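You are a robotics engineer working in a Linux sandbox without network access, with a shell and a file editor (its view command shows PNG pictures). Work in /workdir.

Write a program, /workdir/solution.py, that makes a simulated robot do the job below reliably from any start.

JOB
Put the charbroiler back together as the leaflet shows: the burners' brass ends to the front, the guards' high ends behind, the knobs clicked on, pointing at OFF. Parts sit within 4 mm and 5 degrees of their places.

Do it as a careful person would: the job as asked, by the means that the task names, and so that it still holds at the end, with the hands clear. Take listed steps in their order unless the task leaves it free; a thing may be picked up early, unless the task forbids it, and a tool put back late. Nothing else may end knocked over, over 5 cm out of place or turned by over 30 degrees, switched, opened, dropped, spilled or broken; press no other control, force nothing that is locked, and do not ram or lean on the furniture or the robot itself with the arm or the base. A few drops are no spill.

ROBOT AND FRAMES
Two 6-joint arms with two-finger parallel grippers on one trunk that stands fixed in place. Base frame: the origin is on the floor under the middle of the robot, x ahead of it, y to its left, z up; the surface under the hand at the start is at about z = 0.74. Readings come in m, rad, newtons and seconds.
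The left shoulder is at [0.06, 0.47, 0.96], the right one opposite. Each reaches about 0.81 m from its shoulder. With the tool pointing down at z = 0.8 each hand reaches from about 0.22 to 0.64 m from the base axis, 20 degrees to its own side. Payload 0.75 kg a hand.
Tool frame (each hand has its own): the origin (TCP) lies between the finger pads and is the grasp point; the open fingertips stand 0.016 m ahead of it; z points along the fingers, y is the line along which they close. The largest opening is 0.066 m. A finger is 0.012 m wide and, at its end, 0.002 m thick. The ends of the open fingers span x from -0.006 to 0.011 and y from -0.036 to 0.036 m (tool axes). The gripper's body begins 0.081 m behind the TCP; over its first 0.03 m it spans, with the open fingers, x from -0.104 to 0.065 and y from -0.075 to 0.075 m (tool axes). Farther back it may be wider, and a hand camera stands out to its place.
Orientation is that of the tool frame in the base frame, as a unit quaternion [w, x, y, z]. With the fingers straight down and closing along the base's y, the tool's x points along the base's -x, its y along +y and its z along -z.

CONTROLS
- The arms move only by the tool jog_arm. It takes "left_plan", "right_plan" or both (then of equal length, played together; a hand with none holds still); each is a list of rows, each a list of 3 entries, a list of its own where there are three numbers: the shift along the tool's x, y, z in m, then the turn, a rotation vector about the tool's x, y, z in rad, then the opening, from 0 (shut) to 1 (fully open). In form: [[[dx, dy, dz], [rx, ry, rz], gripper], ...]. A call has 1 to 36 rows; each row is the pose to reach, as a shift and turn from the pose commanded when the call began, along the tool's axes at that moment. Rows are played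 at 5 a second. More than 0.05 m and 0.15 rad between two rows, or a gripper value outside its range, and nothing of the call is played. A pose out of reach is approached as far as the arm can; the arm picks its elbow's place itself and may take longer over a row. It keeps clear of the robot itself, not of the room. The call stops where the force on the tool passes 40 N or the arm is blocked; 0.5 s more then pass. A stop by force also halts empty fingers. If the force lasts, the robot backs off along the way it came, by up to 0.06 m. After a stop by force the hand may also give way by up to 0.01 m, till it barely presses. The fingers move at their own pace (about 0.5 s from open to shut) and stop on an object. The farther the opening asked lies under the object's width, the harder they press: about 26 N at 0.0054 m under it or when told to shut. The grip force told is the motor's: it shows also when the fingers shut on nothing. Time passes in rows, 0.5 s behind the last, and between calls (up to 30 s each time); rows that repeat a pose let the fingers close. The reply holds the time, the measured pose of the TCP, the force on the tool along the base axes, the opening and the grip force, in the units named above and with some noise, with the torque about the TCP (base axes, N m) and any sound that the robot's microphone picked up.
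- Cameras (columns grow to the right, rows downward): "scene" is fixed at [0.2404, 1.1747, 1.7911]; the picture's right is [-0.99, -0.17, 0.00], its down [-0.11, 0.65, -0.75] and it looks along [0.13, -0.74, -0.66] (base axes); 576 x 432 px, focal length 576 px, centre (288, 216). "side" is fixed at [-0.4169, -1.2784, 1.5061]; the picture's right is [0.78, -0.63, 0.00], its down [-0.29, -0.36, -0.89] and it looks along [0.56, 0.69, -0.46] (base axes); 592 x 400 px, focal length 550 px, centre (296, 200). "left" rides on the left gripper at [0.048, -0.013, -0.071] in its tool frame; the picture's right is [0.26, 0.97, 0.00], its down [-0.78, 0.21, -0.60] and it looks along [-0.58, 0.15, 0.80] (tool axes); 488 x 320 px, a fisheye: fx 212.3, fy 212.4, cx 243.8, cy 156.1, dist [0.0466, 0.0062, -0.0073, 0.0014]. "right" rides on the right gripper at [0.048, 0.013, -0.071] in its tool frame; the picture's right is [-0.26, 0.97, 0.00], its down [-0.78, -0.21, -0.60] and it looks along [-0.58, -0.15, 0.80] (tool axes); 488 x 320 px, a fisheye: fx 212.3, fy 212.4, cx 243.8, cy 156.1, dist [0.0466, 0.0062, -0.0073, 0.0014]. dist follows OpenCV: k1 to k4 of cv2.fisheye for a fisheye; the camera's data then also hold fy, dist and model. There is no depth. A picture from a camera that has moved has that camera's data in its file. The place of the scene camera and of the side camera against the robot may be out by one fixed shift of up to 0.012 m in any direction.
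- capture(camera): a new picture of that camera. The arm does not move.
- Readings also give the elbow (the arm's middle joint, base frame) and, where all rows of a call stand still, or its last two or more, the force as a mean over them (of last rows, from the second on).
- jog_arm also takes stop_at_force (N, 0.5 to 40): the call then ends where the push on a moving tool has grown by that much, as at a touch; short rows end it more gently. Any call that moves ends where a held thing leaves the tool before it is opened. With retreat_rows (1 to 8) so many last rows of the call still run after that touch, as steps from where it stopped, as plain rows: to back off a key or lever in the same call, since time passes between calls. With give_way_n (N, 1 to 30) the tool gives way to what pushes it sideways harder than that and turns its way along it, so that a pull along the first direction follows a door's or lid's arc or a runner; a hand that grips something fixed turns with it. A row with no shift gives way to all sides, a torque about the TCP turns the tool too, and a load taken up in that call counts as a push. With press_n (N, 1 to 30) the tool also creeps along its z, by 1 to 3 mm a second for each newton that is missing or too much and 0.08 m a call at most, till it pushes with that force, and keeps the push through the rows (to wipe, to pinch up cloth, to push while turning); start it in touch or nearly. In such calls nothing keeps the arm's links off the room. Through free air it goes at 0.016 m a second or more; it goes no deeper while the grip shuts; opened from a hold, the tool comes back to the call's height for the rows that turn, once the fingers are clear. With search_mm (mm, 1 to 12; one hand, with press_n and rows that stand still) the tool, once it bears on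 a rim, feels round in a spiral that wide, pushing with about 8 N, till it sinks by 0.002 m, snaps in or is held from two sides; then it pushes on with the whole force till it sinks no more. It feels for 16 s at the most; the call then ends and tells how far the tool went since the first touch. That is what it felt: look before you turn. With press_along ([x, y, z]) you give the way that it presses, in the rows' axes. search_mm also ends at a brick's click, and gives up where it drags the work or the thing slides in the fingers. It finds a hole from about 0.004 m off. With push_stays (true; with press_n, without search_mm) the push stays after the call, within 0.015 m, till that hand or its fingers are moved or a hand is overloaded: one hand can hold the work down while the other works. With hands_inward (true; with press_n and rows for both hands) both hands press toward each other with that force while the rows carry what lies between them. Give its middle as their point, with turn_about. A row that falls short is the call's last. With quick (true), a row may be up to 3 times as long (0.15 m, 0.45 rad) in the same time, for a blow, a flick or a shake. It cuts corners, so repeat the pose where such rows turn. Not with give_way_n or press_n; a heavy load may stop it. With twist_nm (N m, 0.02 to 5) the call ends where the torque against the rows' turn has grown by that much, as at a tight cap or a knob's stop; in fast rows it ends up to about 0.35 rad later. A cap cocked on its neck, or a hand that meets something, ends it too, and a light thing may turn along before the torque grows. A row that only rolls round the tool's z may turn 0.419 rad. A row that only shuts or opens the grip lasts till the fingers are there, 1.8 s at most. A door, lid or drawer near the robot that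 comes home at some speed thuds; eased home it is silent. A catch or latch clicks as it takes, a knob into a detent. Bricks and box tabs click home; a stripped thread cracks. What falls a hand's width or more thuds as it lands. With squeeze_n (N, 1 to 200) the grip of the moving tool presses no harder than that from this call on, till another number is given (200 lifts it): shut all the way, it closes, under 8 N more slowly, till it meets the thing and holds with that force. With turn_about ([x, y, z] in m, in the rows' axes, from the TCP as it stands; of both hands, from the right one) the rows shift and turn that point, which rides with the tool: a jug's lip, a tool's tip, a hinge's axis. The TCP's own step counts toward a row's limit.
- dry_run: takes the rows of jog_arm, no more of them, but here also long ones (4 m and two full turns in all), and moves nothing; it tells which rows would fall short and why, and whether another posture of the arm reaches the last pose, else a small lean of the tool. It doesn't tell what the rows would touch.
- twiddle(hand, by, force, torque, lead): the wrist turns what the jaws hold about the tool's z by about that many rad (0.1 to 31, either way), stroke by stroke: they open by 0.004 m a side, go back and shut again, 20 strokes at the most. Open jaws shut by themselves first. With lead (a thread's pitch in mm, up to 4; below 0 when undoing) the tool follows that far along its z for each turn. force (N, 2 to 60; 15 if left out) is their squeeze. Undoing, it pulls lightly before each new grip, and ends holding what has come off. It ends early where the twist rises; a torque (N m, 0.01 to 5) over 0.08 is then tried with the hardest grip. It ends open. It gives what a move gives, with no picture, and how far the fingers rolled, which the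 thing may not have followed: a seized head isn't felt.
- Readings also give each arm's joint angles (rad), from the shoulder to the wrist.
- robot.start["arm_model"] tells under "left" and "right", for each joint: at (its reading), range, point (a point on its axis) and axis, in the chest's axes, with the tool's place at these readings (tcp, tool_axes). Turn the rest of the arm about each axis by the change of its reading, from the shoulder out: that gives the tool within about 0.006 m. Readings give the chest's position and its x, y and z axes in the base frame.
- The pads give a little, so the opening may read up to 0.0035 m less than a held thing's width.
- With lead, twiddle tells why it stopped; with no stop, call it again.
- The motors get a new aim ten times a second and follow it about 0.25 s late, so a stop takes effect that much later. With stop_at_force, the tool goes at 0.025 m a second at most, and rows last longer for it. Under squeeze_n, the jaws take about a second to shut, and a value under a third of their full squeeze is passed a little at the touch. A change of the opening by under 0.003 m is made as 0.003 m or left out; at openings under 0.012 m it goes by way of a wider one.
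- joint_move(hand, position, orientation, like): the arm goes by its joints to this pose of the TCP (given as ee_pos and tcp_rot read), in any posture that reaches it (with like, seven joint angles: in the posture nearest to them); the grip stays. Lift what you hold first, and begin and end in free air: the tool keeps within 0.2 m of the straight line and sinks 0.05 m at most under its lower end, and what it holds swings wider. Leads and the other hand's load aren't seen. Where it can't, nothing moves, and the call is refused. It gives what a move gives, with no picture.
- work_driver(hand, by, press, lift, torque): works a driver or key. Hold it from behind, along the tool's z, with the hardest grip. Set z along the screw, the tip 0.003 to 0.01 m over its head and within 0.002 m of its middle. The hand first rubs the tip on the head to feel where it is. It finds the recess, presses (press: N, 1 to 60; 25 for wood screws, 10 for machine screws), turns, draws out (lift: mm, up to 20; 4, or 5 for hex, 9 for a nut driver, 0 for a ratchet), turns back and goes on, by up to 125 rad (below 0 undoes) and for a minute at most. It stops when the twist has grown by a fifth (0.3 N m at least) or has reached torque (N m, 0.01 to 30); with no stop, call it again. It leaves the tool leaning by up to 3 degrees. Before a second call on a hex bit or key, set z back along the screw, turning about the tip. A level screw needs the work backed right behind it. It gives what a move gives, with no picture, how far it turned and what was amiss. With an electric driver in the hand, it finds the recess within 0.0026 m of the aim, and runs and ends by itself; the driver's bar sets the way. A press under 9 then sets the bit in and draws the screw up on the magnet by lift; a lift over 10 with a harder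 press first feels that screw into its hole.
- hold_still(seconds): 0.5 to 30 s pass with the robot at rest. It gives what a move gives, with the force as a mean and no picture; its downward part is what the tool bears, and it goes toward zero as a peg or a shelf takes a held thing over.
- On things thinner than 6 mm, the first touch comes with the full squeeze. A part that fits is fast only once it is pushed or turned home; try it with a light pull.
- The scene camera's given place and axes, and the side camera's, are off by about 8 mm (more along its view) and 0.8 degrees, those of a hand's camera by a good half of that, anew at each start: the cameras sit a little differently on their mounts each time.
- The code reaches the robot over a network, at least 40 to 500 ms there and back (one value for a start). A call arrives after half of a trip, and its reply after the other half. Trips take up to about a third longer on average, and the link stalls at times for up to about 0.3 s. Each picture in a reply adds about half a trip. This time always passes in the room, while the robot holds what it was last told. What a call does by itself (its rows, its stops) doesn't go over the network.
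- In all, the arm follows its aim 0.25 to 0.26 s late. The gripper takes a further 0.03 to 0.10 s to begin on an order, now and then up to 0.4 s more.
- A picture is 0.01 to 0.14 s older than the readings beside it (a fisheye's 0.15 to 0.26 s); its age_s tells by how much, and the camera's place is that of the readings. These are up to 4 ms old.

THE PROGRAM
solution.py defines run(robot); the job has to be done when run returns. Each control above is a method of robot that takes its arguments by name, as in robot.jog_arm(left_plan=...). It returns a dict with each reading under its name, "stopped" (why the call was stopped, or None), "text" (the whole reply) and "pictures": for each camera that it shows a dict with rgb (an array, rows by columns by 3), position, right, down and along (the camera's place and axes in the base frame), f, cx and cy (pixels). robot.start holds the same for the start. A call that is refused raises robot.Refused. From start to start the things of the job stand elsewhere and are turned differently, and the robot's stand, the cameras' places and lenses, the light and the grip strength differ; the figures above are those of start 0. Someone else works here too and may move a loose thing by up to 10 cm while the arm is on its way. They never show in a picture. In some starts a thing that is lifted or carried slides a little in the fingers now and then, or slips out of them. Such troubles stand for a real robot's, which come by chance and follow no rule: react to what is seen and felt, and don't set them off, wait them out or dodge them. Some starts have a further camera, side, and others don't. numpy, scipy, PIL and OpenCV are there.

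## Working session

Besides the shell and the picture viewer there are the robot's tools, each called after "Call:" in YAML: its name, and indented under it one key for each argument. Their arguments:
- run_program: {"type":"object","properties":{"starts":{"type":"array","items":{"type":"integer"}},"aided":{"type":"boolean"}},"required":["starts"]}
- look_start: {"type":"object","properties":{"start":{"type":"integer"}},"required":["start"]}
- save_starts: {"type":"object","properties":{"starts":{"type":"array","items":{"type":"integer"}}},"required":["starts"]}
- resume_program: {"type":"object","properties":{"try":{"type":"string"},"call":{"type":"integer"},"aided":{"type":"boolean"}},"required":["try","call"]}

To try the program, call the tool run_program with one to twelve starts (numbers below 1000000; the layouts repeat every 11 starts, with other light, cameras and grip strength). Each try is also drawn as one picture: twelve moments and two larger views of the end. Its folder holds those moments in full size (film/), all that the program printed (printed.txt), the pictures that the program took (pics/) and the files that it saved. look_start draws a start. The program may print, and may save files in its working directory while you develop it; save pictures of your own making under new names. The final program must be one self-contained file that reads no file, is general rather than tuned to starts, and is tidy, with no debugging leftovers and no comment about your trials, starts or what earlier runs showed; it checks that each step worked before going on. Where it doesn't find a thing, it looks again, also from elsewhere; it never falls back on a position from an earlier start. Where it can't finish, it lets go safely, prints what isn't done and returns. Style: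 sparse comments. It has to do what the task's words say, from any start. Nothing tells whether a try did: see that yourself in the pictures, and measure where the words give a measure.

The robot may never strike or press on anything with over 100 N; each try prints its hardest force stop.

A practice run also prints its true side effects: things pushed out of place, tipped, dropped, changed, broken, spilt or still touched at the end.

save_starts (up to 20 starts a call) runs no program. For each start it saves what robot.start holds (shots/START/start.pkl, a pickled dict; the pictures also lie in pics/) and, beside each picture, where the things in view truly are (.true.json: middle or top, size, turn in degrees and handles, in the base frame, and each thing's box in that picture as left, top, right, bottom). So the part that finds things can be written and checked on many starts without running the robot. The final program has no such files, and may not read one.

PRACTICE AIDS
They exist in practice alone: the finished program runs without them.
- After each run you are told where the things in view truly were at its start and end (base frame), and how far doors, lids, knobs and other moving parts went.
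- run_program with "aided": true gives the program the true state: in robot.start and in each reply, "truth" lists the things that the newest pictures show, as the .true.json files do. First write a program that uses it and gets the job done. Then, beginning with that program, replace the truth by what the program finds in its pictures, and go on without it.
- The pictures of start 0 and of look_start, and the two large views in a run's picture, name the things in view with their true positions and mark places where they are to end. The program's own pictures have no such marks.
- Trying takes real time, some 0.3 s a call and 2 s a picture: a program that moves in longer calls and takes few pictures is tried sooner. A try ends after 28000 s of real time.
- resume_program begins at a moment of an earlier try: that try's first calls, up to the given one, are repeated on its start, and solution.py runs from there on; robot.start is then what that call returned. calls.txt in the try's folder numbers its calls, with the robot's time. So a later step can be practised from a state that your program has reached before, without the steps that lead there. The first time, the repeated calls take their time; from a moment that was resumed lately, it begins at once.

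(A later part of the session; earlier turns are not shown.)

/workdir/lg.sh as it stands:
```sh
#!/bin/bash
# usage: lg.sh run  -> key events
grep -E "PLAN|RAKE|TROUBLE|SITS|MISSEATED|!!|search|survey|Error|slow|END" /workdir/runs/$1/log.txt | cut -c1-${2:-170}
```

```bash
cd /workdir && for r in 106 108 109; do echo == $r; ./lg.sh 049_start$r 200 | tail -n 32; done
```

```text
== 106
 271 PLAN burner [360. -85. 868.] cost 0.2 0.2s seat 2 r p-24 r8 o1 w24 t0 z0 op7.0 h46
 297 SITS burner [3.  1.  0.  0.  0.  0.1] true-mine [-1.1 -1.   0.7] yaw -0.0
 297 PLAN radiant [524. 209. 740.] cost 4.5 1.0s seat 0 l p-32 r0 o1 w52 t0 z0 op6.9 h50 | l p-32 r0 o1 w52 t0 z0 op5.0 h50 | r p-16 r0 o-0 w52 t0 z0 op6.9 h50 | r p-16 r0 o-0 w52 t-7 z3 op3.5 h45
 310 PLAN radiant [524. 209. 790.] cost 3.8 0.8s seat 0 l p-32 r0 o1 w52 t0 z0 op5.0 h50 | r p-16 r0 o-0 w52 t0 z0 op6.9 h50 | r p-16 r0 o-0 w52 t-7 z3 op3.5 h45
 312 PLAN radiant [371. -83. 868.] cost 3.8 0.7s seat 0 l p-33 r-0 o1 w52 t0 z0 op5.0 h50 | r p-16 r0 o-0 w52 t0 z0 op6.9 h50 | r p-16 r0 o-0 w52 t-7 z3 op3.5 h45
 323 PLAN radiant [374. -85. 820.] cost 1.0 0.8s seat 0 r p-16 r0 o-0 w52 t0 z0 op6.9 h50 | r p-16 r0 o-0 w52 t-7 z3 op3.5 h45
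 338 PLAN radiant [375. -85. 873.] cost 0.8 0.2s seat 0 r p-16 r-0 o1 w52 t-7 z3 op3.5 h45
 357 SITS radiant [ 0.3  1.5  0.   0.   0.  -0.1] true-mine [ 1.8 -1.  -0. ] yaw 0.2
 357 PLAN radiant [611. 183. 740.] cost 8.1 0.7s seat 1 l p32 r0 o1 w52 t-4 z0 op3.5 h50 | l p32 r0 o1 w52 t0 z0 op5.0 h50 | r p-40 r0 o-2 w52 t0 z0 op5.0 h50 | r p-40 r0 o-2 w52 t10 z9 op3.5 h39
 372 PLAN radiant [609. 183. 789.] cost 6.6 0.5s seat 1 l p31 r-0 o1 w52 t0 z0 op5.0 h50 | r p-40 r0 o-2 w52 t0 z0 op5.0 h50 | r p-40 r0 o-2 w52 t10 z9 op3.5 h39
 384 PLAN radiant [373. -86. 820.] cost 3.8 0.5s seat 1 r p-40 r0 o-2 w52 t0 z0 op5.0 h50 | r p-40 r0 o-2 w52 t10 z9 op3.5 h39
 396 PLAN radiant [371. -85. 871.] cost 2.6 0.2s seat 1 r p-40 r0 o-2 w52 t10 z9 op3.5 h39
 415 SITS radiant [-0.7 -0.1  0.   0.   0.   0.3] true-mine [ 1.5 -1.3 -0. ] yaw -0.2
 415 RAKE radiant (array([  0., 160.,   0.]), 0.056, False, 'roll 0') [45, 36, 27, 21, 15, 9, 6]
 427 PLAN radiant [542. 221. 740.] cost 4.4 0.4s seat 2 l p-32 r0 o1 w52 t0 z0 op6.9 h50 | l p-32 r0 o1 w52 t0 z0 op5.0 h50 | r p-24 r0 o-1 w52 t0 z0 op6.9 h50 | r p-24 r0 o-1 w52 t4 z2 op6.9 h46
 438 PLAN radiant [542. 221. 791.] cost 3.7 0.3s seat 2 l p-32 r0 o1 w52 t0 z0 op5.0 h50 | r p-24 r0 o-1 w52 t0 z0 op6.9 h50 | r p-24 r0 o-1 w52 t4 z2 op6.9 h46
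 455 PLAN radiant [374. -85. 820.] cost 0.8 0.3s seat 2 r p-24 r0 o-1 w52 t0 z0 op5.0 h50 | r p-24 r0 o-1 w52 t4 z2 op6.9 h46
 468 PLAN radiant [374. -86. 872.] cost 0.5 0.1s seat 2 r p-24 r0 o-1 w52 t4 z2 op6.9 h46
 491 SITS radiant [-0.9 -0.5  0.   0.   0.   0.5] true-mine [ 2.8 -1.5 -0. ] yaw -0.4
 491 PLAN grate [ 330. -452.  740.] cost 2.5 0.2s seat 0 r p-16 r0 o-0 w10 t6 z0 op5.0 h50 | r p-16 r0 o-0 w10 t0 z0 op5.0 h26
 506 PLAN grate [ 327. -454.  790.] cost 0.1 0.1s seat 0 r p-16 r0 o-0 w10 t0 z0 op5.0 h26
 525 SITS grate [-1.1  0.3  0.   0.   0.   0.1] true-mine [-1.   0.1  0.7] yaw 0.0
 525 PLAN grate [ 433. -433.  740.] cost 8.6 0.1s seat 1 r p40 r0 o-1 w10 t0 z0 op5.0 h50 | r p40 r0 o-1 w10 t0 z0 op5.0 h26
 536 PLAN grate [ 432. -432.  790.] cost 5.4 0.1s seat 1 r p40 r0 o-1 w10 t0 z0 op5.0 h26
 538 !! jog_arm stopped in row 31 (right hand): the held thing left the tool; the commanded pose is now the measured one right joints allow a turn about the tool's z of: [5.061, -0.873] / stopped in r
 538 TROUBLE a grate slipped out of the fingers
 559 search 0 found; missing {'grate': 1} []
 559 search near []
 615 search 0 found; missing {'grate': 1} []
 615 search near []
 615 search 0 found; missing {'grate': 1} []
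 616 END sim 1472 s cpu 365 s
== 108
 356 PLAN radiant [499. 270. 760.] cost 4.8 0.6s seat 1 l p32 r0 o13 w52 t7 z0 op5.0 h122 | l p32 r0 o13 w52 t-10 z5 op3.5 h43
 359 TROUBLE a radiant is not where it was seen
 372 search 1 found; missing {} [('radiant', array([490., 253.]), 'true-mine [-1.2  0.1 -1.4] yaw 0.2')]
 372 search near [('radiant', array([490., 253., 740.]), True, 'true-mine [-1.2  0.1 -1.4] yaw 0.2')]
 372 PLAN radiant [554. 375. 740.] cost 1.2 0.8s seat 1 l p-16 r0 o-0 w52 t0 z0 op6.9 h50 | l p-16 r0 o-0 w52 t7 z3 op3.5 h45
 375 TROUBLE a radiant is not where it was seen
 386 search near [('radiant', array([561., 374., 740.]), True, 'true-mine [ 0.4 -1.6 -0.4] yaw -0.7')]
 386 PLAN radiant [490. 253. 740.] cost inf 0.1s seat None 
 386 RAKE radiant None []
 386 PLAN radiant [561. 374. 740.] cost 1.3 0.6s seat 1 l p16 r0 o-0 w52 t0 z0 op6.9 h50 | l p16 r0 o-0 w52 t7 z3 op3.5 h45
 401 PLAN radiant [562. 373. 793.] cost 1.1 0.3s seat 1 l p17 r-0 o1 w52 t7 z3 op3.5 h45
 423 SITS radiant [ 1.4 -1.1  0.   0.   0.   0.1] true-mine [ 0.4 -0.9 -0. ] yaw 0.0
 423 PLAN radiant [490. 253. 740.] cost inf 0.1s seat None 
 423 RAKE radiant None []
 423 RAKE radiant (array([25. , 43.3,  0. ]), 0.056, False, 'roll 0') [27, 21, 15]
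 434 PLAN radiant [490. 253. 740.] cost inf 0.1s seat None 
 434 RAKE radiant None []
 434 RAKE radiant (array([ 7.8, 29. ,  0. ]), 0.066, True, 'roll -7') [11, 11]
 446 PLAN radiant [490. 253. 740.] cost inf 0.1s seat None 
 446 RAKE radiant None []
 446 PLAN radiant [597. 392. 740.] cost 5.0 1.0s seat 0 l p8 r0 o0 w52 t0 z0 op6.9 h50 | l p8 r0 o0 w52 t0 z0 op5.0 h50 | r p-32 r0 o-1 w52 t0 z0 op5.0 h50 | r p-32 r0 o-1 w52 t-7 z3 op2.5 h45
 458 PLAN radiant [597. 392. 792.] cost 5.0 1.1s seat 0 l p8 r0 o0 w52 t0 z0 op5.0 h50 | r p-32 r0 o-1 w52 t0 z0 op5.0 h50 | r p-32 r0 o-1 w52 t-7 z3 op2.5 h45
 469 PLAN radiant [327.  33. 820.] cost 2.4 0.7s seat 0 r p-32 r0 o-1 w52 t0 z0 op5.0 h50 | r p-32 r0 o-1 w52 t-7 z3 op2.5 h45
 485 PLAN radiant [325.  32. 867.] cost 1.6 0.1s seat 0 r p-31 r0 o-2 w52 t-7 z3 op2.5 h45
 511 SITS radiant [0.5 1.  0.  0.  0.  0.1] true-mine [ 1.6  0.  -0. ] yaw 0.0
 511 PLAN radiant [490. 253. 740.] cost inf 0.1s seat None 
 511 RAKE radiant None []
 511 PLAN radiant [490. 253. 740.] cost inf 0.1s seat None 
 511 RAKE radiant None []
 511 PLAN radiant [490. 253. 740.] cost inf 0.1s seat None 
 511 RAKE radiant None []
 512 END sim 1149 s cpu 308 s
== 109
 453 SITS grate [0.8 0.5 0.  0.  0.  0.1] true-mine [ 0.5 -0.8  0.7] yaw -0.1
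 453 PLAN grate [ 366. -355.  740.] cost 6.3 0.4s seat 1 r p0 r0 o0 w41 t0 z0 op5.0 h50 | r p0 r0 o0 w41 t0 z0 op5.0 h50 | l p-24 r0 o0 w10 t0 z0 op5.0 h50 | l p-24 r0 o0 w10 t0 z0 op5.0 h26
 464 PLAN grate [ 364. -356.  790.] cost 6.2 0.2s seat 1 r p0 r0 o-1 w41 t0 z0 op5.0 h50 | l p-24 r0 o0 w10 t0 z0 op5.0 h50 | l p-24 r0 o0 w10 t0 z0 op5.0 h26
 475 PLAN grate [327. -16. 820.] cost 3.6 0.2s seat 1 l p-24 r0 o0 w10 t0 z0 op5.0 h50 | l p-24 r0 o0 w10 t0 z0 op5.0 h26
 488 PLAN grate [328. -13. 867.] cost 1.3 0.1s seat 1 l p-23 r0 o2 w10 t0 z0 op5.0 h26
 511 SITS grate [-0.6  2.1  0.   0.   0.  -0.2] true-mine [-0.7  1.1  0.7] yaw 0.2
 511 PLAN grate [ 565. -358.  740.] cost inf 0.0s seat None 
 511 RAKE grate None []
 511 PLAN grate [ 488. -348.  740.] cost 1.1 0.1s seat 2 r p-24 r0 o0 w41 t0 z0 op5.0 h50 | r p-24 r0 o0 w41 t0 z0 op5.0 h26
 524 PLAN grate [ 487. -348.  790.] cost 0.7 0.1s seat 2 r p-24 r0 o-0 w41 t0 z0 op5.0 h26
 545 SITS grate [0.6 1.3 0.  0.  0.  0.1] true-mine [ 0.7 -0.9  0.7] yaw -0.1
 545 PLAN grate [ 565. -358.  740.] cost inf 0.0s seat None 
 545 RAKE grate (array([ -0., 110.,   0.]), 0.026000000000000002, True, 'roll 0') [0, 0, 0, 0, 0]
 556 PLAN grate [ 454. -359.  740.] cost 4.8 0.3s seat 3 r p-8 r0 o0 w41 t0 z0 op5.0 h50 | r p-8 r0 o0 w41 t0 z0 op5.0 h50 | l p-40 r0 o0 w41 t0 z0 op5.0 h50 | l p-40 r0 o0 w41 t0 z0 op5.0 h26
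 568 PLAN grate [ 455. -360.  793.] cost 4.7 0.2s seat 3 r p-8 r1 o1 w41 t0 z0 op5.0 h50 | l p-40 r0 o0 w41 t0 z0 op5.0 h50 | l p-40 r0 o0 w41 t0 z0 op5.0 h26
 577 PLAN grate [326.  18. 820.] cost 2.0 0.1s seat 3 l p-40 r0 o0 w41 t0 z0 op5.0 h50 | l p-40 r0 o0 w41 t0 z0 op5.0 h26
 589 PLAN grate [327.  17. 874.] cost 0.4 0.1s seat 3 l p-40 r-0 o-0 w41 t0 z0 op5.0 h26
 606 SITS grate [0.7 0.6 0.  0.  0.  0.1] true-mine [-1.   1.3  0.7] yaw -0.1
 606 RAKE grate (array([-18.8,  63.5,  33. ]), 0.026000000000000002, True, 'roll 10') [13, 13, 13, 13, 13]
 617 !! jog_arm stopped in row 17 (right hand): the held thing left the tool; the commanded pose is now the measured one right joints allow a turn about the tool's z of: [0.698, -5.236] / stopped in r
 620 PLAN grate [ 746. -386.  740.] cost inf 0.0s seat None 
 620 RAKE grate (array([60., -0.,  0.]), 0.026000000000000002, True, 'roll 0') [24, 24, 24]
 632 PLAN grate [ 694. -359.  740.] cost inf 0.1s seat None 
 632 RAKE grate (array([ 90. , 155.9,   0. ]), 0.026000000000000002, True, 'roll 0') [24, 24, 24, 24, 24, 24, 24]
 644 PLAN grate [ 540. -449.  740.] cost 2.1 0.1s seat 4 r p40 r0 o0 w41 t0 z0 op5.0 h50 | r p40 r0 o0 w41 t0 z0 op5.0 h26
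 656 PLAN grate [ 539. -449.  790.] cost 0.5 0.1s seat 4 r p41 r0 o-0 w41 t0 z0 op3.5 h26
 675 SITS grate [-0.4 -1.4  0.   0.   0.   0.3] true-mine [0.1 1.1 0.7] yaw -0.3
 675 PLAN guard [384. 484. 740.] cost 1.9 0.1s seat 1 l p-16 r0 o14 w2 t-6 z0 op7.0 h50 | l p-16 r0 o14 w2 t-6 z1 op7.0 h39
 691 PLAN guard [381. 479. 788.] cost 0.7 0.1s seat 1 l p-16 r0 o13 w2 t-6 z1 op7.0 h39
 720 SITS guard [ 1.   2.3  0.   0.   0.  -0.1] true-mine [ 0.3 -2.9  2.1] yaw 0.1
 787 search 0 found; missing {'guard': 1} []
 788 END sim 1572 s cpu 290 s
```

```bash
cd /workdir && cat src/g_plan.py
```

```text
# ---------------------------------------------------------------- planning

def strain(q):
    """How awkward postures are: stretched out, or near a joint's limit."""
    near = np.maximum(1 - np.minimum(q - LOWEST, HIGHEST - q) / (0.3, 0.2, 0.3, 0.3, 0.45, 0.3), 0)
    stretched = np.maximum(ELBOW_SET + 0.95 - q[..., 2], 0) / 0.4
    return np.where(allowed(q, -0.06), 2 * (near ** 2).sum(-1) + 3 * stretched ** 2, np.inf)


def rolled(angle, height):
    return frame(height * UP) @ frame(R=rx(angle)) @ frame(-height * UP)


class Stance:
    """One way to have a part at a spot: by which arm and grasp, how wide the fingers open there
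    and how far above it the hand moves freely."""

    def __init__(self, spot, pose, arm, grasp, width):
        self.spot, self.pose, self.arm, self.grasp, self.width = spot, pose, arm, grasp, width
        self.opening = self.hover = None
        self.leeway = [0, 0]

    def find_leeway(self, bench):
        """How far the hand has room and strength to pitch its load either way."""
        arm = self.arm
        for k, side in enumerate(SIDES):
            for pitch in side * np.array([1, 2, 3, 4.5, 6]) * DEG:
                q = arm.joints(self.pose @ frame(2 * MM * UP, ry(pitch)) @ self.grasp)
                feasible = allowed(q, 0.04) and (arm.can_lift(q) or abs(pitch) < 2.5 * DEG)
                if not feasible or bench.room(arm, q, self.width, arm.part, reach=MM) < -MM:
                    break
                self.leeway[k] = pitch

    def eased(self, pose):
        """The given pose of the load, but for its roll and any swing that the hand cannot undo."""
        slip = self.grasp @ self.arm.held
        pitch = untwist(inv(self.pose) @ pose @ inv(slip))[4]
        return pose @ frame(R=ry(np.clip(pitch, *self.leeway) - pitch) @ rx(untwist(slip)[3]))

    def approach(self, kind, height):
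        """The part's pose on its way down to here."""
        berth = self.spot.axes @ kind.berths[self.spot.seat] if self.spot.seat is not None and height > 26 * MM else 0
        return shifted(self.pose, height * UP + berth)

    def rate(self, bench, part, slack):
        """Works out opening and hover, and tells how risky the stance is. With slack the hand may graze things."""
        arm, tool, seated = self.arm, self.pose @ self.grasp, self.spot.seat is not None
        postures = arm.joints(np.array([shifted(tool, h * MM * way_out(tool)) for h in (0, 12, 30)]))
        if not allowed(postures).all():
            return np.inf
        margin = 0.5 * MM - slack
        for gap in np.array([2.5, 3.5, 5] if part.kind is GRATE else [2.5, 3.5, 5, 7]) * MM:
            opening, room = min(self.width + 2 * gap, FULL_OPENING), gap
            for k, q in enumerate(postures):
                room = min(room, bench.room(arm, q, opening, part, reach=room) + (2.5 * MM if k == 0 else 0))
                if room <= margin:
                    break
            if room <= margin:
                break
            margin, self.opening = room, opening
        if self.opening is None:
            return np.inf
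        raised = self.pose[2, 3] - self.spot.pose[2, 3]
        need = 6 * MM if seated else bench.gap(carry(self.pose, part.kind.points) + 12 * MM * UP, part, 8 * MM) - 2 * MM
        for hover in (part.kind.gates[0] + 14 * MM - raised if seated else 50 * MM) + np.arange(7) * 12 * MM:
            q = arm.joints(self.approach(part.kind, hover) @ self.grasp)
            if allowed(q) and bench.room(arm, q, self.opening, part, inv(self.grasp), 7 * MM) > need - slack:
                self.hover = hover
                stranded = seated and part.kind is BURNER and effort(postures[0], part.kind.weight) > arm.stall - 0.003
                return (max(4 * MM - margin, 0) / (2 * MM)) ** 2 + 2.5 * stranded
        return np.inf


class Spot:
    """A place where a part may rest, with the cost of each way to lie there, arm and grasp."""

    def __init__(self, bench, weight, pose, ways, grasps, widths, seat=None):
        self.arms, self.pose, self.grasps, self.widths, self.seat = bench.arms, pose, grasps, widths, seat
        self.poses, self.axes = np.array([pose @ T for T, _ in ways]), bench.body[:3, :3]
        tools = self.poses[:, None] @ grasps
        own = np.array([np.broadcast_to(cost, len(grasps)) for _, cost in ways])
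        own = np.where(self.blocked(bench.body, tools), np.inf, own)
        postures = np.stack([arm.joints(tools) for arm in self.arms], 1)
        self.cost = strain(postures) + own[:, None]
        self.least = self.cost.min(0)
        self.postures = np.take_along_axis(postures, self.cost.argmin(0)[None, ..., None], 0)[0]
        self.weak = effort(self.postures, weight) > np.array([[arm.stall - 0.002] for arm in self.arms])
        self.stances = {}

    def leg(self, onward):
        """Costs of carrying the part on from here. An arm too weak to lift it can only reach farther out,
        and has little height for turning it round."""
        change = onward.postures - self.postures
        rise = np.maximum(-change[..., 1], 0)
        stuck = (rise > 0.07) | (self.pose[2, 3] < TABLE + 0.02)
        toil = np.where(stuck, np.inf, 1 + (rise / 0.025) ** 2 + 5 * (np.abs(change[..., 5]) > 2.8))
        return self.least + onward.least + (change[..., 5] / 4) ** 2 + np.where(self.weak, toil, 0)

    @staticmethod
    def blocked(body, tools):
        """A quick test for a hand in the robot's stand or in a side of the firebox."""
        corners = np.c_[HAND_CORNERS, np.ones(len(HAND_CORNERS))].T
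        x, y, z = np.moveaxis((tools @ corners)[..., :3, :], -2, 0)
        stand = (x < STAND[0] + 10 * MM) & (np.abs(y) < STAND[1]) & (z < STAND[2] + 10 * MM)
        x, y, z = np.moveaxis((inv(body) @ tools @ corners)[..., :3, :], -2, 0) / MM
        wall = (np.abs(x) < 135) & (np.abs(y) > INNER - 2) & (np.abs(y) < OUTER + 2) & (z < WALL_TOP + 2)
        return (stand | wall).any(-1)

    def stance(self, bench, part, slack, arm, grasp):
        """The best stance for an arm and grasp, or None if checking it has changed its cost."""
        key = self.cost[:, arm, grasp].argmin(), arm, grasp
        if key not in self.stances:
            self.stances[key] = Stance(self, self.poses[key[0]], self.arms[arm], self.grasps[grasp], self.widths[grasp])
            risk = self.stances[key].rate(bench, part, slack)
            if risk:
                self.cost[key] += risk
                self.least[arm, grasp] = self.cost[:, arm, grasp].min()
                return None
        return self.stances[key]


class Plan:
    """The cheapest way to bring a part to one of the given seats, directly or by way of a resting place.
    Without seats, the cheapest way to set it down."""
    RELAY, LIMIT = 2.5, 25

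    def __init__(self, bench, part, seats, slack=0.0):
        self.bench, self.part = bench, part
        kind, arms = part.kind, bench.arms
        holder = next((arm for arm in arms if arm.part is part), None)
        grasps, widths, costs = kind.grasps, kind.widths, kind.grasp_costs
        if holder:
            grasps, widths = np.array([inv(holder.held), *grasps]), np.r_[holder.width, widths]
            costs = np.r_[0, costs]
        shunned = {False: np.zeros((len(arms), len(grasps))), True: np.zeros((len(arms), len(grasps)))}
        for arm, grasp, seating in part.spoilt:
            alike = norm((grasps - grasp)[:, :3] / (0.5, 0.5, 0.5, 20 * MM), axis=(1, 2)) < 1
            for key in shunned if seating is None else [seating]:
                shunned[key][arms.index(arm)] += 3 * alike
        spot = lambda pose, ways, seat=None: Spot(bench, kind.weight, pose, ways, grasps, widths, seat)
        touch = carry(kind.grasps[len(kind.grasps) // 2], FINGERTIP)[2] + 4 * MM
        start = spot(part.pose, [(rolled(t, touch), self.tilt_cost(t, widths)) for t in kind.tilts])
        if holder:
            start.least[:] = np.inf
            start.least[arms.index(holder), 0] = 0
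            start.postures[:], start.weak[:] = holder.q, not holder.can_lift(holder.q)
        ends = [spot(bench.body @ kind.seats[k], self.ways_in(grasps), k) for k in seats]
        relays = [spot(pose, [(np.eye(4), self.RELAY / 2 + cost)]) for pose, cost in self.shelves() if kind.upright is kind]
        if holder and part.home is not None:
            relays.append(spot(part.home, [(np.eye(4), self.RELAY)]))
        routes = [(start, end) for end in ends or relays] + [(start, relay, end) for relay in relays for end in ends]
        self.cost, self.steps = np.inf, []
        queue = [(0, k) for k in range(len(routes))]
        while queue:
            spots = routes[queue[0][1]]
            legs = [a.leg(b) + costs + shunned[b.seat is not None] for a, b in zip(spots, spots[1:])]
            cost = sum(leg.min() for leg in legs)
            if cost > self.LIMIT + 6 * slack / MM:
                heapq.heappop(queue)
            elif cost > queue[0][0]:
                heapq.heapreplace(queue, (cost, queue[0][1]))
            else:
                choices = [np.unravel_index(leg.argmin(), leg.shape) for leg in legs]
                wanted = [(s, c) for k, c in enumerate(choices) for s in spots[k:k + 2]][bool(holder):]
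                if all(s.stance(bench, part, slack, *c) for s, c in wanted[::-1]):
                    self.cost, self.steps = cost, [s.stance(bench, part, slack, *c) for s, c in wanted]
                    break

    @staticmethod
    def tilt_cost(tilt, widths):
        return np.where(widths * abs(tilt) > 13 * MM, np.inf, (tilt * (widths + 40 * MM) / (11 * MM)) ** 2)

    def ways_in(self, grasps):
        """Ways to lie over a seat when let go. A knob is best pushed on by an upright hand."""
        kind, ways = self.part.kind, []
        for turn, (roll, shift, height) in itertools.product(kind.turns, kind.askew):
            T = frame((0, shift, 0), rx(roll)) @ turn
            cost = (roll / (9 * DEG)) ** 2 + (height / (10 * MM)) ** 2 + (height > 7 * MM) + (kind is KNOB) * 16 * grasps[:, 2, 0] ** 2
            ways.append((shifted(T, (height - carry(T, kind.shape.corners)[:, 2].min()) * UP), cost))
        return ways

    def shelves(self):
        kind = self.part.kind
        places = both_ways((50,) if kind is KNOB else (0, 35, 70))
        for y, yaw in itertools.product(places, range(0, 360, 90) if kind is KNOB else (90, 270)):
            pose = self.bench.body @ flat(kind.shelf, y * MM, yaw * DEG, LEDGE * MM)
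            if self.bench.gap(carry(pose, kind.points) + 4 * MM * UP, self.part, 4 * MM) > 2 * MM:
                yield pose, (y / 70) ** 2 / 2


class Rake:
    """A way to draw a part that lies too far off or too near. Lengthwise it is gripped, if the hand reaches so far.
    Sideways the fingertips are set behind an edge of it: open ones keep it straight, shut ones reach farther."""
    OPEN = [(56 * MM, 0, offset) for offset in (0, -15, 15)]
    SHUT = [(0, yaw, offset) for offset in (0, -40, 40, -80, 80) for yaw in (0, -20, 20)]

    def __init__(self, bench, part, berth):
        self.bench, self.part, self.daring, start = bench, part, berth < 0, part.pose
        self.arm = min(bench.arms, key=lambda arm: norm(arm.shoulder - start[:3, 3]))
        self.spare, self.need = min(self.gap(start) - MM, berth), self.awkward(start)
        swinging = part.kind is GRATE and (self.need > 0.15 or start[0, 3] < 0.26 or self.daring)
        sideways = [self.across, self.swing] if swinging else [self.across]
        if any(draw(start) for draw in sideways[::-1 if part.balks % 2 else 1]):
            return
        for draw, length in itertools.product(sideways, sorted(both_ways(range(3, 37, 3)), key=abs)):
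            way = [start @ frame((0.01 * k * np.sign(length), 0, 0)) for k in range(abs(length) + 1)]
            near = self.awkward(way[-1]) < min(0.02, self.need - 0.01)
            if all(map(self.free, way)) and (near or draw(way[-1])) and self.tow(way):
                return
        self.tools = []

    def gap(self, place):
        return self.bench.gap(carry(place, self.part.kind.points) + 2 * MM * UP, self.part, 14 * MM)

    def free(self, place):
        aside = np.abs(np.array([place[1, 3], self.part.pose[1, 3]]) - self.bench.body[1, 3])
        return aside[0] < max(aside[1] + 0.01, 0.55) and self.gap(place) > self.spare

    def awkward(self, place):
        easy = 0.42 if self.part.kind is GRATE else 0.55
        return max(norm((place[:3, 3] - self.arm.shoulder)[:2]) - easy, 0) + max(0.31 - place[0, 3], 0)

    def extended(self, start, step, count=60):
        """The places that repeating a step leads through, as long as they are free and ever handier."""
        way = [start]
        while len(way) < count and self.awkward(way[-1] @ step) < self.awkward(way[-1]) and self.free(way[-1] @ step):
            way.append(way[-1] @ step)
        return way

    def swing(self, start):
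        """Draws one end of a grate round the other by its tab, which holds however far the fingers lean."""
        holds, least, self.opening = GRATE.tows, np.inf, GRATE.tow_opening
        for end, side, flip in itertools.product(SIDES, repeat=3):
            pivot = frame((-end * GRATE_FOOT * MM, 0, 0))
            way = self.extended(start, pivot @ frame(R=rz(side * 3 * DEG)) @ inv(pivot), 18)[:-2]
            if len(way) > 10 and self.awkward(way[-1]) < self.need - 0.025 and self.gap(way[-1]) > 13 * MM:
                tabs = holds[(end * holds[:, 0, 3] > 0) & (flip * holds[:, 0, 1] > 0.9)]
                cost, tools = self.follow(self.sampled(way), tabs, self.opening)
                if cost + 100 * self.awkward(way[-1]) < least:
                    least = cost + 100 * self.awkward(way[-1])
                    self.places, self.tools, self.gripping = self.sampled(way), tools, True
        return least < np.inf

    @staticmethod
    def sampled(way):
        return np.array(way[:-1:3] + way[-1:])

    def clear(self, q, opening):
        guarded = (13 if self.daring else 20) * MM
        return self.bench.room(self.arm, q, opening, self.part, None, 3 * MM, TABLE - 4 * MM, guarded) > 2.5 * MM

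    def tow(self, way):
        kind, places = self.part.kind, self.sampled(way)
        holds, opening = kind.tows, kind.tow_opening
        levers = (holds @ PADS)[:, 0, 3] * (0.3 + abs(unit((way[-1] - way[0])[:3, 3]) @ way[0][:3, 1]))
        costs = np.mean([strain(self.arm.joints(place @ holds)) for place in places], 0)
        costs += 3 * (1 + holds[:, 2, 2]) + (levers / 0.04) ** 2 + 9 * Spot.blocked(self.bench.body, way[0] @ holds)
        order = np.argsort(costs + (2 + 8 * self.part.balks) * holds[:, 2, 1] ** 2)
        for k in order[costs[order] < (16 if self.daring else 7)][:350]:
            tools = places @ holds[k]
            if all(self.clear(q, opening) for q in self.arm.joints(tools)):
                # Slanted fingers ride up on the part unless they bear down a little.
                tools[1:, 2, 3] -= 9 * MM * abs(holds[k, 2, 1])
                self.places, self.tools, self.opening, self.gripping = places, list(tools), opening, True
                return True
        return False

    def across(self, start):
        ways = []
        for side, slant in itertools.product(SIDES, both_ways((0, 15, 30))):
            way = self.extended(start, frame(rz(slant * DEG) @ (0, side * 0.01, 0)))
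            if self.awkward(way[-1]) < min(0.06, self.need - 0.01):
                ways.append((self.awkward(way[-1]) + abs(slant) / 3000, side, way))
        ways.sort(key=lambda w: w[0])
        hooking = self.part.kind is RADIANT
        return (any(self.tow(way[:count]) for count in ((40,) if hooking else (40, 22, 15, 9)) for _, _, way in ways)
                or hooking and any(self.choose(way, side, self.OPEN) for _, side, way in ways)
                or hooking and any(self.choose(way[:6], side, self.SHUT) for _, side, way in ways))

    def choose(self, way, side, styles):
        self.places, self.gripping = self.sampled(way), False
        for self.opening, yaw, offset in styles:
            hooks = [frame((offset * MM, 0, 0)) @ self.hooks(side, self.opening, yaw + turn) for turn in (90, 270)]
            self.tools = min((self.follow(self.places, poses, self.opening) for poses in hooks), key=lambda f: f[0])[1]
            if self.tools:
                return True
        return False

    def hooks(self, side, opening, yaw):
        """Tool poses with the fingertips just behind the part, one for each lean."""
        shape, fingers, poses = self.part.kind.shape, np.vstack(fingers_at(opening, FINGER_EDGES)), []
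        for lean in range(-45, 46, 3):
            R = rz(yaw * DEG) @ ry(lean * DEG) @ DOWN
            x, y, z = R @ fingers[fingers[:, 2] > 14.5 * MM].T
            pose = frame((-x.mean(), -side * (shape.high[1] + 3.5 * MM + (y * side).max()), 5 * MM - z.min()), R)
            if shape.distance(carry(pose, np.vstack([*fingers_at(opening), PALM_POINTS]))).min() > -4 * MM:
                poses.append(pose)
        return np.array(poses)

    def follow(self, places, hooks, opening):
        total, tools = 0, []
        for place in places:
            postures = self.arm.joints(place @ hooks)
            costs = strain(postures) + 40 * (1 + hooks[:, 2, 2])
            k = next((k for k in np.argsort(costs) if costs[k] < np.inf and self.clear(postures[k], opening)), None)
            if k is None:
                return np.inf, []
            total, tools = total + costs[k] / len(places), tools + [place @ hooks[k]]
        return total, tools


def find_route(bench, arm, goal, margin=20 * MM):
    """Joint angles that take the hand and its load to the goal, up and over what is in the way."""
    room = lambda q, reach: bench.room(arm, q, arm.opening, arm.part, arm.held, reach)
    stop = lambda q: (q, arm.tool(q)[:3, 3], room(q, margin) - 1.5 * MM)

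    def free(a, b):
        length = arm.stride(a[0], b[0])
        widening = 0.15 * (length > 70 * MM)
        if b[0][1] < a[0][1] - 0.004 and not (arm.can_lift(a[0]) and arm.can_lift(b[0])):
            return False
        spans = [(0, length)]
        for low, high in spans:
            middle = (low + high) / 2
            q = a[0] + (b[0] - a[0]) * middle / max(length, MM)
            place = arm.tool(q)[:3, 3]
            need = min(margin, *(least + widening * norm(place - p) for _, p, least in (a, b)))
            spare = room(q, need + 30 * MM) - need
            if spare < 0:
                return False
            step = max(spare, 5 * MM)
            spans += [span for span in ((low, middle - step), (middle + step, high)) if span[0] < span[1]]
        return True

    def ladder(q, climbing):
        rungs = [stop(q)]
        for _ in range(8):
            last, tool = rungs[-1][0], shifted(arm.tool(rungs[-1][0]), 30 * MM * UP)
            wrist = tool[:3, 3] - HAND * tool[:3, 2] - arm.shoulder
            q = arm.joints(shifted(tool, -unit(wrist) * max(norm(wrist) - 0.585, 0)))
            if (q[1] < last[1]) == climbing and not (arm.can_lift(last) and arm.can_lift(q)):
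                q = with_shoulder(last, last[1], 30 * MM)
            rung = stop(q)
            if not allowed(q, 0.1) or not 0.01 < np.abs(q - last).max() < 1 or rung[2] < min(rungs[0][2], 4 * MM):
                break
            if not (free(rungs[-1], rung) if climbing else free(rung, rungs[-1])):
                break
            rungs.append(rung)
        return rungs

    def drawn_in(q, radius, height):
        tool = arm.tool(q)
        wrist = (tool[:3, 3] - HAND * tool[:3, 2] - arm.shoulder) * (1, 1, 0)
        return arm.joints(shifted(tool, wrist * min(radius / norm(wrist) - 1, 0) + (height - tool[2, 3]) * UP))

    def ways(i, j):
        """Hubs to go by between two rungs, with what they cost. A load is carried low, so that it cannot fall far."""
        (a, here, _), (b, there, _) = out[i], back[j]
        top, steps = max(here[2], there[2]), 0.005 * (i + j)
        yield steps + top * bool(arm.part), i, j, []
        for shares in ((0.5,), (0.25, 0.75), (0, 1)):
            between = [a + (b - a) * share for share in shares]
            yield steps + len(shares) + 1, i, j, [np.r_[q[0], 0.1, 1.4, q[3:]] for q in between]
            if arm.part and all(k + 1 == len(rungs) or rungs[k + 1][1][2] > top + 15 * MM for k, rungs in ((i, out), (j, back))):
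                for radius in (0.5, 0.41, 0.32):
                    cost = steps + top + 0.01 * len(shares) + (0.55 - radius) / 5
                    yield cost, i, j, [drawn_in(q, radius, top) for q in between]

    if goal[1] < arm.q[1] and not arm.can_lift(arm.q):
        goal = with_shoulder(goal, arm.q[1], 0)
    if free(stop(arm.q), stop(goal)):
        return [goal]
    out, back = ladder(arm.q, True), ladder(goal, False)
    for _, i, j, hubs in sorted((way for i, j in np.ndindex(len(out), len(back)) for way in ways(i, j)), key=lambda w: w[0]):
        if all(map(allowed, hubs)):
            stops = [out[i], *map(stop, hubs), back[j]]
            if all(hub[2] > 0.8 * margin for hub in stops[1:-1]) and all(map(free, stops, stops[1:])):
                # Stopping twice at a corner keeps the arm from cutting it.
                return [q for q, _, _ in out[1:i + 1] + stops[i == 0:] + back[:j + 1][::-1]]
    if margin > 10 * MM:
        return find_route(bench, arm, goal, margin / 2)
    rng = np.random.default_rng(int(1e4 * norm(arm.q)))
    for _ in range(400):
        i, j = rng.integers(len(out)), rng.integers(len(back))
        shares = np.clip(rng.uniform(-0.5, 1.5, 6), 0, 1)
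        hub = stop(out[i][0] + (back[j][0] - out[i][0]) * shares + rng.normal(0, (0.2, 0, 0.1, 0, 0.15, 0)))
        if allowed(hub[0]) and hub[2] > 0.8 * margin and free(out[i], hub) and free(hub, back[j]):
            return [q for q, _, _ in out[1:i + 1] + [hub, hub] + back[:j + 1][::-1]]
    raise Halted(f'the {arm.hand} arm has no clear way')


def viewpoints(bench, arm, part):
    """Postures near the present one, first those from which the camera would place a part's ends best."""
    tool, shape, rated = arm.tool(), part.kind.shape, []
    pic = Picture(bench.robot.start['pictures'][arm.hand])
    bench.hide_fingers(pic, arm)
    axes = rz(yaw_of(tool))
    ends = np.vstack([adjoint(frame(-end))[:3] for end in part.kind.ends(np.eye(4))])
    for away, aside, up, tip in itertools.product((0, 60, 120), (0, -70, 70), (0, 50), (0, -15, 15)):
        q = arm.joints(shifted(tool, axes @ (away, aside, up) * MM) @ frame(R=ry(tip * DEG)))
        if allowed(q, -0.05) and bench.room(arm, q, arm.opening) > 12 * MM:
            into = inv(arm.camera(q))
            edges = Edges(pic, shape, into @ part.pose, [(BODY, into @ bench.body)], spacing=8)
            if len(edges) > 15:
                info = edges.J.T @ (edges.J * edges.weights(0, np.full(len(edges), 0.3), 1)[:, None])
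                doubt = np.trace(ends @ np.linalg.inv(info + np.linalg.inv(spread(5, 3))) @ ends.T) ** 0.5
                rated.append((doubt / MM + 0.1 * strain(q) + arm.stride(arm.q, q), q))
    return spaced(arm, rated)


def side_views(bench, arm, part, yaws, leans, distances):
    """Postures from which the camera sees a part's whole length from the side. Earlier values are preferred."""
    target, rated = carry(part.pose, (part.kind.shape.low + part.kind.shape.high) / 2), []
    for (i, yaw), (j, lean), (k, distance) in itertools.product(*map(enumerate, (yaws, leans, distances))):
        turn = rz(yaw * arm.side * DEG)
        R = turn @ ry(-lean * DEG) @ DOWN
        camera = target + distance * turn @ ry(-(lean + 12) * DEG) @ UP
        q = arm.joints(frame(camera - R @ arm.mount[:3, 3], R))
        if allowed(q) and bench.room(arm, q, FULL_OPENING) > 20 * MM:
            rated.append((strain(q) + 0.5 * i + j + 0.6 * k, q))
    return spaced(arm, rated)


def spaced(arm, rated):
    chosen = []
    for _, q in sorted(rated, key=lambda r: r[0]):
        if all(norm(arm.camera(q)[:3, 3] - arm.camera(other)[:3, 3]) > 55 * MM for other in chosen):
            chosen.append(q)
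    return chosen or [arm.q]
```

```bash
cd /workdir && grep -E "survey|search|W " runs/049_start109/log.txt | cut -c1-900; ./lg.sh 049_start108 220 | sed -n '/radiant/,$p' | head -42; cat t15.py; cat t61.py; cat t19.py
```

```text
  48 search 14 found; missing {'burner': 1, 'guard': 2} 
  73 search 2 found; missing {'guard': 1} [('burner', array([254., 330.]), 'true-mine [-1.7  1.3  0. ] yaw -0.6'), ('guard', array([384., 484.]), 'true-mine [-0.4 -1.4 -0.1] yaw -0.5')]
  73 survey {'guard': 1} body [523.  -17.1] 0.23 cpu 103
  73 W [-3.2  0.1  0.   0.   0.  -0.2] rms 0.8 true body [519.7 -19.2] -0.01
 787 search 0 found; missing {'guard': 1} []
 231 PLAN radiant [480. 344. 740.] cost 1.3 0.9s seat 1 l p-16 r0 o-0 w52 t0 z0 op6.9 h50 | l p-16 r0 o-0 w52 t7 z3 op3.5 h45
 243 PLAN radiant [478. 345. 792.] cost 1.1 0.2s seat 1 l p-16 r0 o-1 w52 t7 z3 op3.5 h45
 244 !! jog_arm stopped in row 19 (left hand): the held thing left the tool; the commanded pose is now the measured one left joints allow a turn about the tool's z of: [4.014, -2.094] / stopped in row 19 (left hand): the
 244 TROUBLE a radiant slipped out of the fingers
 261 search 0 found; missing {'radiant': 1} []
 261 search near [('radiant', array([506., 289., 755.]), False, 'true-mine [ 1.2 -6.5  2.8] yaw -5.5')]
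 261 PLAN radiant [506. 289. 755.] cost 2.0 2.2s seat 1 l p16 r0 o-0 w52 t4 z0 op6.9 h50 | l p16 r0 o-0 w52 t7 z3 op3.5 h45
 271 TROUBLE the fingers did not get down beside a radiant
 272 PLAN radiant [508. 290. 756.] cost 2.1 1.3s seat 1 l p8 r0 o12 w52 t0 z0 op6.9 h50 | l p8 r0 o12 w52 t-7 z3 op3.5 h45
 285 TROUBLE the fingers missed a radiant
 286 PLAN radiant [513. 290. 752.] cost 2.4 1.1s seat 1 l p-16 r0 o0 w52 t-4 z0 op5.0 h50 | l p-16 r0 o0 w52 t-7 z3 op3.5 h45
 296 TROUBLE the fingers missed a radiant
 297 PLAN radiant [513. 289. 757.] cost 2.8 0.8s seat 1 l p8 r0 o-24 w52 t0 z0 op6.9 h50 | l p8 r0 o-24 w52 t7 z3 op3.5 h45
 300 PLAN radiant [511. 284. 751.] cost 3.1 1.1s seat 1 l p16 r0 o-12 w52 t0 z0 op6.9 h50 | l p16 r0 o-12 w52 t-7 z3 op3.5 h45
 313 TROUBLE the fingers missed a radiant
 314 PLAN radiant [510. 281. 750.] cost 3.1 0.9s seat 1 l p-8 r0 o24 w52 t0 z0 op5.0 h50 | l p-8 r0 o24 w52 t-7 z3 op3.5 h45
 325 !! jog_arm stopped in row 7 (left hand): the held thing left the tool; the commanded pose is now the measured one left joints allow a turn about the tool's z of: [3.491, -2.443] / stopped in row 7 (left hand): the h
 325 TROUBLE a radiant slipped out of the fingers
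 342 search 0 found; missing {'radiant': 1} []
 342 search near [('radiant', array([496., 266., 758.]), False, 'true-mine [ 1.1  4.1 -1.8] yaw 5.6')]
 342 PLAN radiant [496. 266. 758.] cost 11.7 0.4s seat 1 l p40 r0 o38 w52 t7 z0 op2.5 h110 | l p40 r0 o38 w52 t-10 z15 op3.5 h33
 355 TROUBLE the fingers missed a radiant
 356 PLAN radiant [499. 270. 760.] cost 4.8 0.6s seat 1 l p32 r0 o13 w52 t7 z0 op5.0 h122 | l p32 r0 o13 w52 t-10 z5 op3.5 h43
 359 TROUBLE a radiant is not where it was seen
 372 search 1 found; missing {} [('radiant', array([490., 253.]), 'true-mine [-1.2  0.1 -1.4] yaw 0.2')]
 372 search near [('radiant', array([490., 253., 740.]), True, 'true-mine [-1.2  0.1 -1.4] yaw 0.2')]
 372 PLAN radiant [554. 375. 740.] cost 1.2 0.8s seat 1 l p-16 r0 o-0 w52 t0 z0 op6.9 h50 | l p-16 r0 o-0 w52 t7 z3 op3.5 h45
 375 TROUBLE a radiant is not where it was seen
 386 search near [('radiant', array([561., 374., 740.]), True, 'true-mine [ 0.4 -1.6 -0.4] yaw -0.7')]
 386 PLAN radiant [490. 253. 740.] cost inf 0.1s seat None 
 386 RAKE radiant None []
 386 PLAN radiant [561. 374. 740.] cost 1.3 0.6s seat 1 l p16 r0 o-0 w52 t0 z0 op6.9 h50 | l p16 r0 o-0 w52 t7 z3 op3.5 h45
 401 PLAN radiant [562. 373. 793.] cost 1.1 0.3s seat 1 l p17 r-0 o1 w52 t7 z3 op3.5 h45
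 423 SITS radiant [ 1.4 -1.1  0.   0.   0.   0.1] true-mine [ 0.4 -0.9 -0. ] yaw 0.0
 423 PLAN radiant [490. 253. 740.] cost inf 0.1s seat None 
 423 RAKE radiant None []
 423 RAKE radiant (array([25. , 43.3,  0. ]), 0.056, False, 'roll 0') [27, 21, 15]
 434 PLAN radiant [490. 253. 740.] cost inf 0.1s seat None 
 434 RAKE radiant None []
 434 RAKE radiant (array([ 7.8, 29. ,  0. ]), 0.066, True, 'roll -7') [11, 11]
 446 PLAN radiant [490. 253. 740.] cost inf 0.1s seat None 
 446 RAKE radiant None []
exec(open('off.py').read())
import sys
K={k.name:k for k in KINDS}; K.update({k.name+str(i):g for k in KINDS for i,g in enumerate(k.fallen)})
def get(run,n):
    return next(d for d in pickle.load(open('runs/%s/dump.pkl'%run,'rb')) if d['n']==n)
def panel(d,gamma=0.6,s=1.5,overlay=True):
    pic=Picture(d['raw']); im=(255*(pic.rgb/255)**gamma).astype(np.uint8); im=cv2.resize(im,None,fx=s,fy=s,interpolation=cv2.INTER_CUBIC)
    if overlay:
      for i,(k,T,seat) in enumerate(d['parts']):
        if norm(T[:3,3]-d['camera'][:3,3])>.3: continue
        E=Edges(pic,K[k].shape,inv(d['camera'])@T,spacing=7)
        for u in E.uv: cv2.circle(im,tuple(int(x) for x in ((u+.5)*s-.5).round()),1,(0,255,0) if i==d['load'] else (0,200,255),-1)
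    cv2.putText(im,str(d['n']),(5,20),0,.7,(255,255,0),2)
    return im
if __name__=='__main__':
    ims=[panel(get(*(a.split(':')[0],int(a.split(':')[1])))) for a in sys.argv[1:]]
    if len(ims)%2: ims.append(0*ims[0])
    cv2.imwrite('view/a.png',np.vstack([np.hstack(ims[i:i+2]) for i in range(0,len(ims),2)])[...,::-1])
# replay a search for a lost part: t61.py RUN N_TROUBLE N_LAST
exec(open('t19.py').read().split("if __name__=='__main__':")[0])
np.set_printoptions(precision=1,suppress=True,linewidth=200)
KN={'tube burner':'burner','flame radiant':'radiant','cast iron grate':'grate','splash guard':'guard','grease trough':'trough','gas knob':'knob'}
def setup(run,n,last):
    B,S=restore(run,'trouble',0,n); lost=B.parts[S['lost']]
    for a in B.arms: a.hold(None)
    if 'rested' in S: lost.rested=S['rested'][S['lost']]
    D=[d for d in pickle.load(open('runs/%s/dump.pkl'%run,'rb')) if n<d['n']<=last]; views=[]
    for d in D:
        v=View.__new__(View); v.pic,v.camera,v.cov=Picture(d['raw']),d['camera'],d['cov']; v.n=d['n']
        for P in fingers_at(d['opening']): v.pic.hide(carry(inv(d['mount']),P),3)
        views.append(v)
    tr={}
    for d in D:
        for t in d['truth'] or []:
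            if KN.get(t['name'])==lost.kind.name: tr[tuple(np.round(t['centre'],2))]=(carry(inv(d['W']),np.array(t['centre'])),t['yaw'])
    known=[carry(p.pose,(p.kind.shape.low+p.kind.shape.high)/2) for p in B.parts if p is not lost and p.kind is lost.kind]
    tr=[t for t in tr.values() if all(norm(t[0]-k)>.012 for k in known)]
    lost.pose=B.settled(lost); B.parts.remove(lost)
    return B,lost,views,tr
def mid(kind,T): return carry(T,(kind.shape.low+kind.shape.high)/2)
if __name__=='__main__':
    B,lost,views,tr=setup(sys.argv[1],int(sys.argv[2]),int(sys.argv[3])); print('true',[(t[0]/MM,t[1]) for t in tr],'lost',mid(lost.kind,lost.pose)/MM,yaw_of(lost.pose)/DEG)
    R=[]; o=Bench.try_pose
    def tp(b,kind,guess,view,views):
        s,T=o(b,kind,guess,view,views); p=Part(kind,T,False)
        R.append((s,view.n,mid(kind,guess)/MM,yaw_of(guess)/DEG,mid(kind,T)/MM,np.r_[yaw_of(T),T[2,0],T[2,1]]/DEG,b.rests(p),b.support(p,views,spread(1.5,.8))[0])); return s,T
    Bench.try_pose=tp
    os_=Bench.support; TS=[]
    def st(b,*a,**k):
        def sup(b,part,views,doubt):
            r=os_(b,part,views,doubt); TS.append((round(r[0],2),part.kind.name,(r[1][:2,3]/MM).round())); return r
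        Bench.support=sup; ost(b,*a,**k); Bench.support=os_
    ost=Bench.search_table; Bench.search_table=st
    n=len(B.parts); t=time.time(); B.search_near(views,lost,float(os.environ.get('NEED',.45))); print('%.0fs'%(time.time()-t),[(mid(p.kind,p.pose)/MM,p.level) for p in B.parts[n:]])
    for r in sorted(R,key=lambda r:-r[-1])[:8]: print('%.2f'%r[0],*r[1:3],'%.0f ->'%r[3],*r[4:7],'%.2f'%r[7])
    print('table',sorted(TS,key=lambda r:-r[0])[:4])
exec(open('t3.py').read().split("if __name__")[0])
def restore(run,why,k=0,n=None):
    D=pickle.load(open('runs/%s/snaps.pkl'%run,'rb')); S=[s for s in D['snaps'] if s['why']==why and (n is None or s['n']>=n)][k]
    r=Fake(); r.start=D['start']; B=Bench(r); B.body,B.far,B.wide=S['body'],S['far'],S['wide']
    for name,T,seat,level,home in S['parts']:
        p=Part(K[name] if name in K else K[name[:-1]].fallen[int(name[-1])],T); p.seat,p.level,p.home=seat,level,home; B.parts.append(p)
    B.proven=[np.array([(B.far[s],s*(B.wide-.02),.75) for s in SIDES])]
    for a,d,l in zip(B.arms,S['arms'],S['loads']): a.__dict__.update(d); a.part=None if l is None else B.parts[l]; a.play.weight=a.part.kind.weight if a.part else 0
    return B,S
def parts_room(B,arm,q):
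    tool,fingers=arm.tool(q),np.vstack(fingers_at(arm.opening))
    G=[carry(tool,fingers),carry(tool,PALM_POINTS),arm.forearm(q)]+([carry(tool@arm.held,arm.part.kind.points)] if arm.part else [])
    return np.array([[B.bounds(P),B.gap(P,arm.part,.1)] for P in G]).ravel()/MM
if __name__=='__main__':
    np.set_printoptions(precision=2,suppress=True,linewidth=200)
    B,S=restore(sys.argv[1],'route'); arm=B.arms[HANDS.index(S['hand'])]
    for q in (arm.q,S['goal']):
        tool=arm.tool(q)
        for height in np.arange(0,9)*30*MM:
            raised = shifted(tool, height * UP)
            wrist = raised[:3, 3] - HAND * raised[:3, 2] - arm.shoulder
            rung = arm.joints(shifted(raised, -unit(wrist) * max(norm(wrist) - 0.585, 0)))
            print(rung,arm.tool(rung)[:3,3],parts_room(B,arm,rung).round())
```

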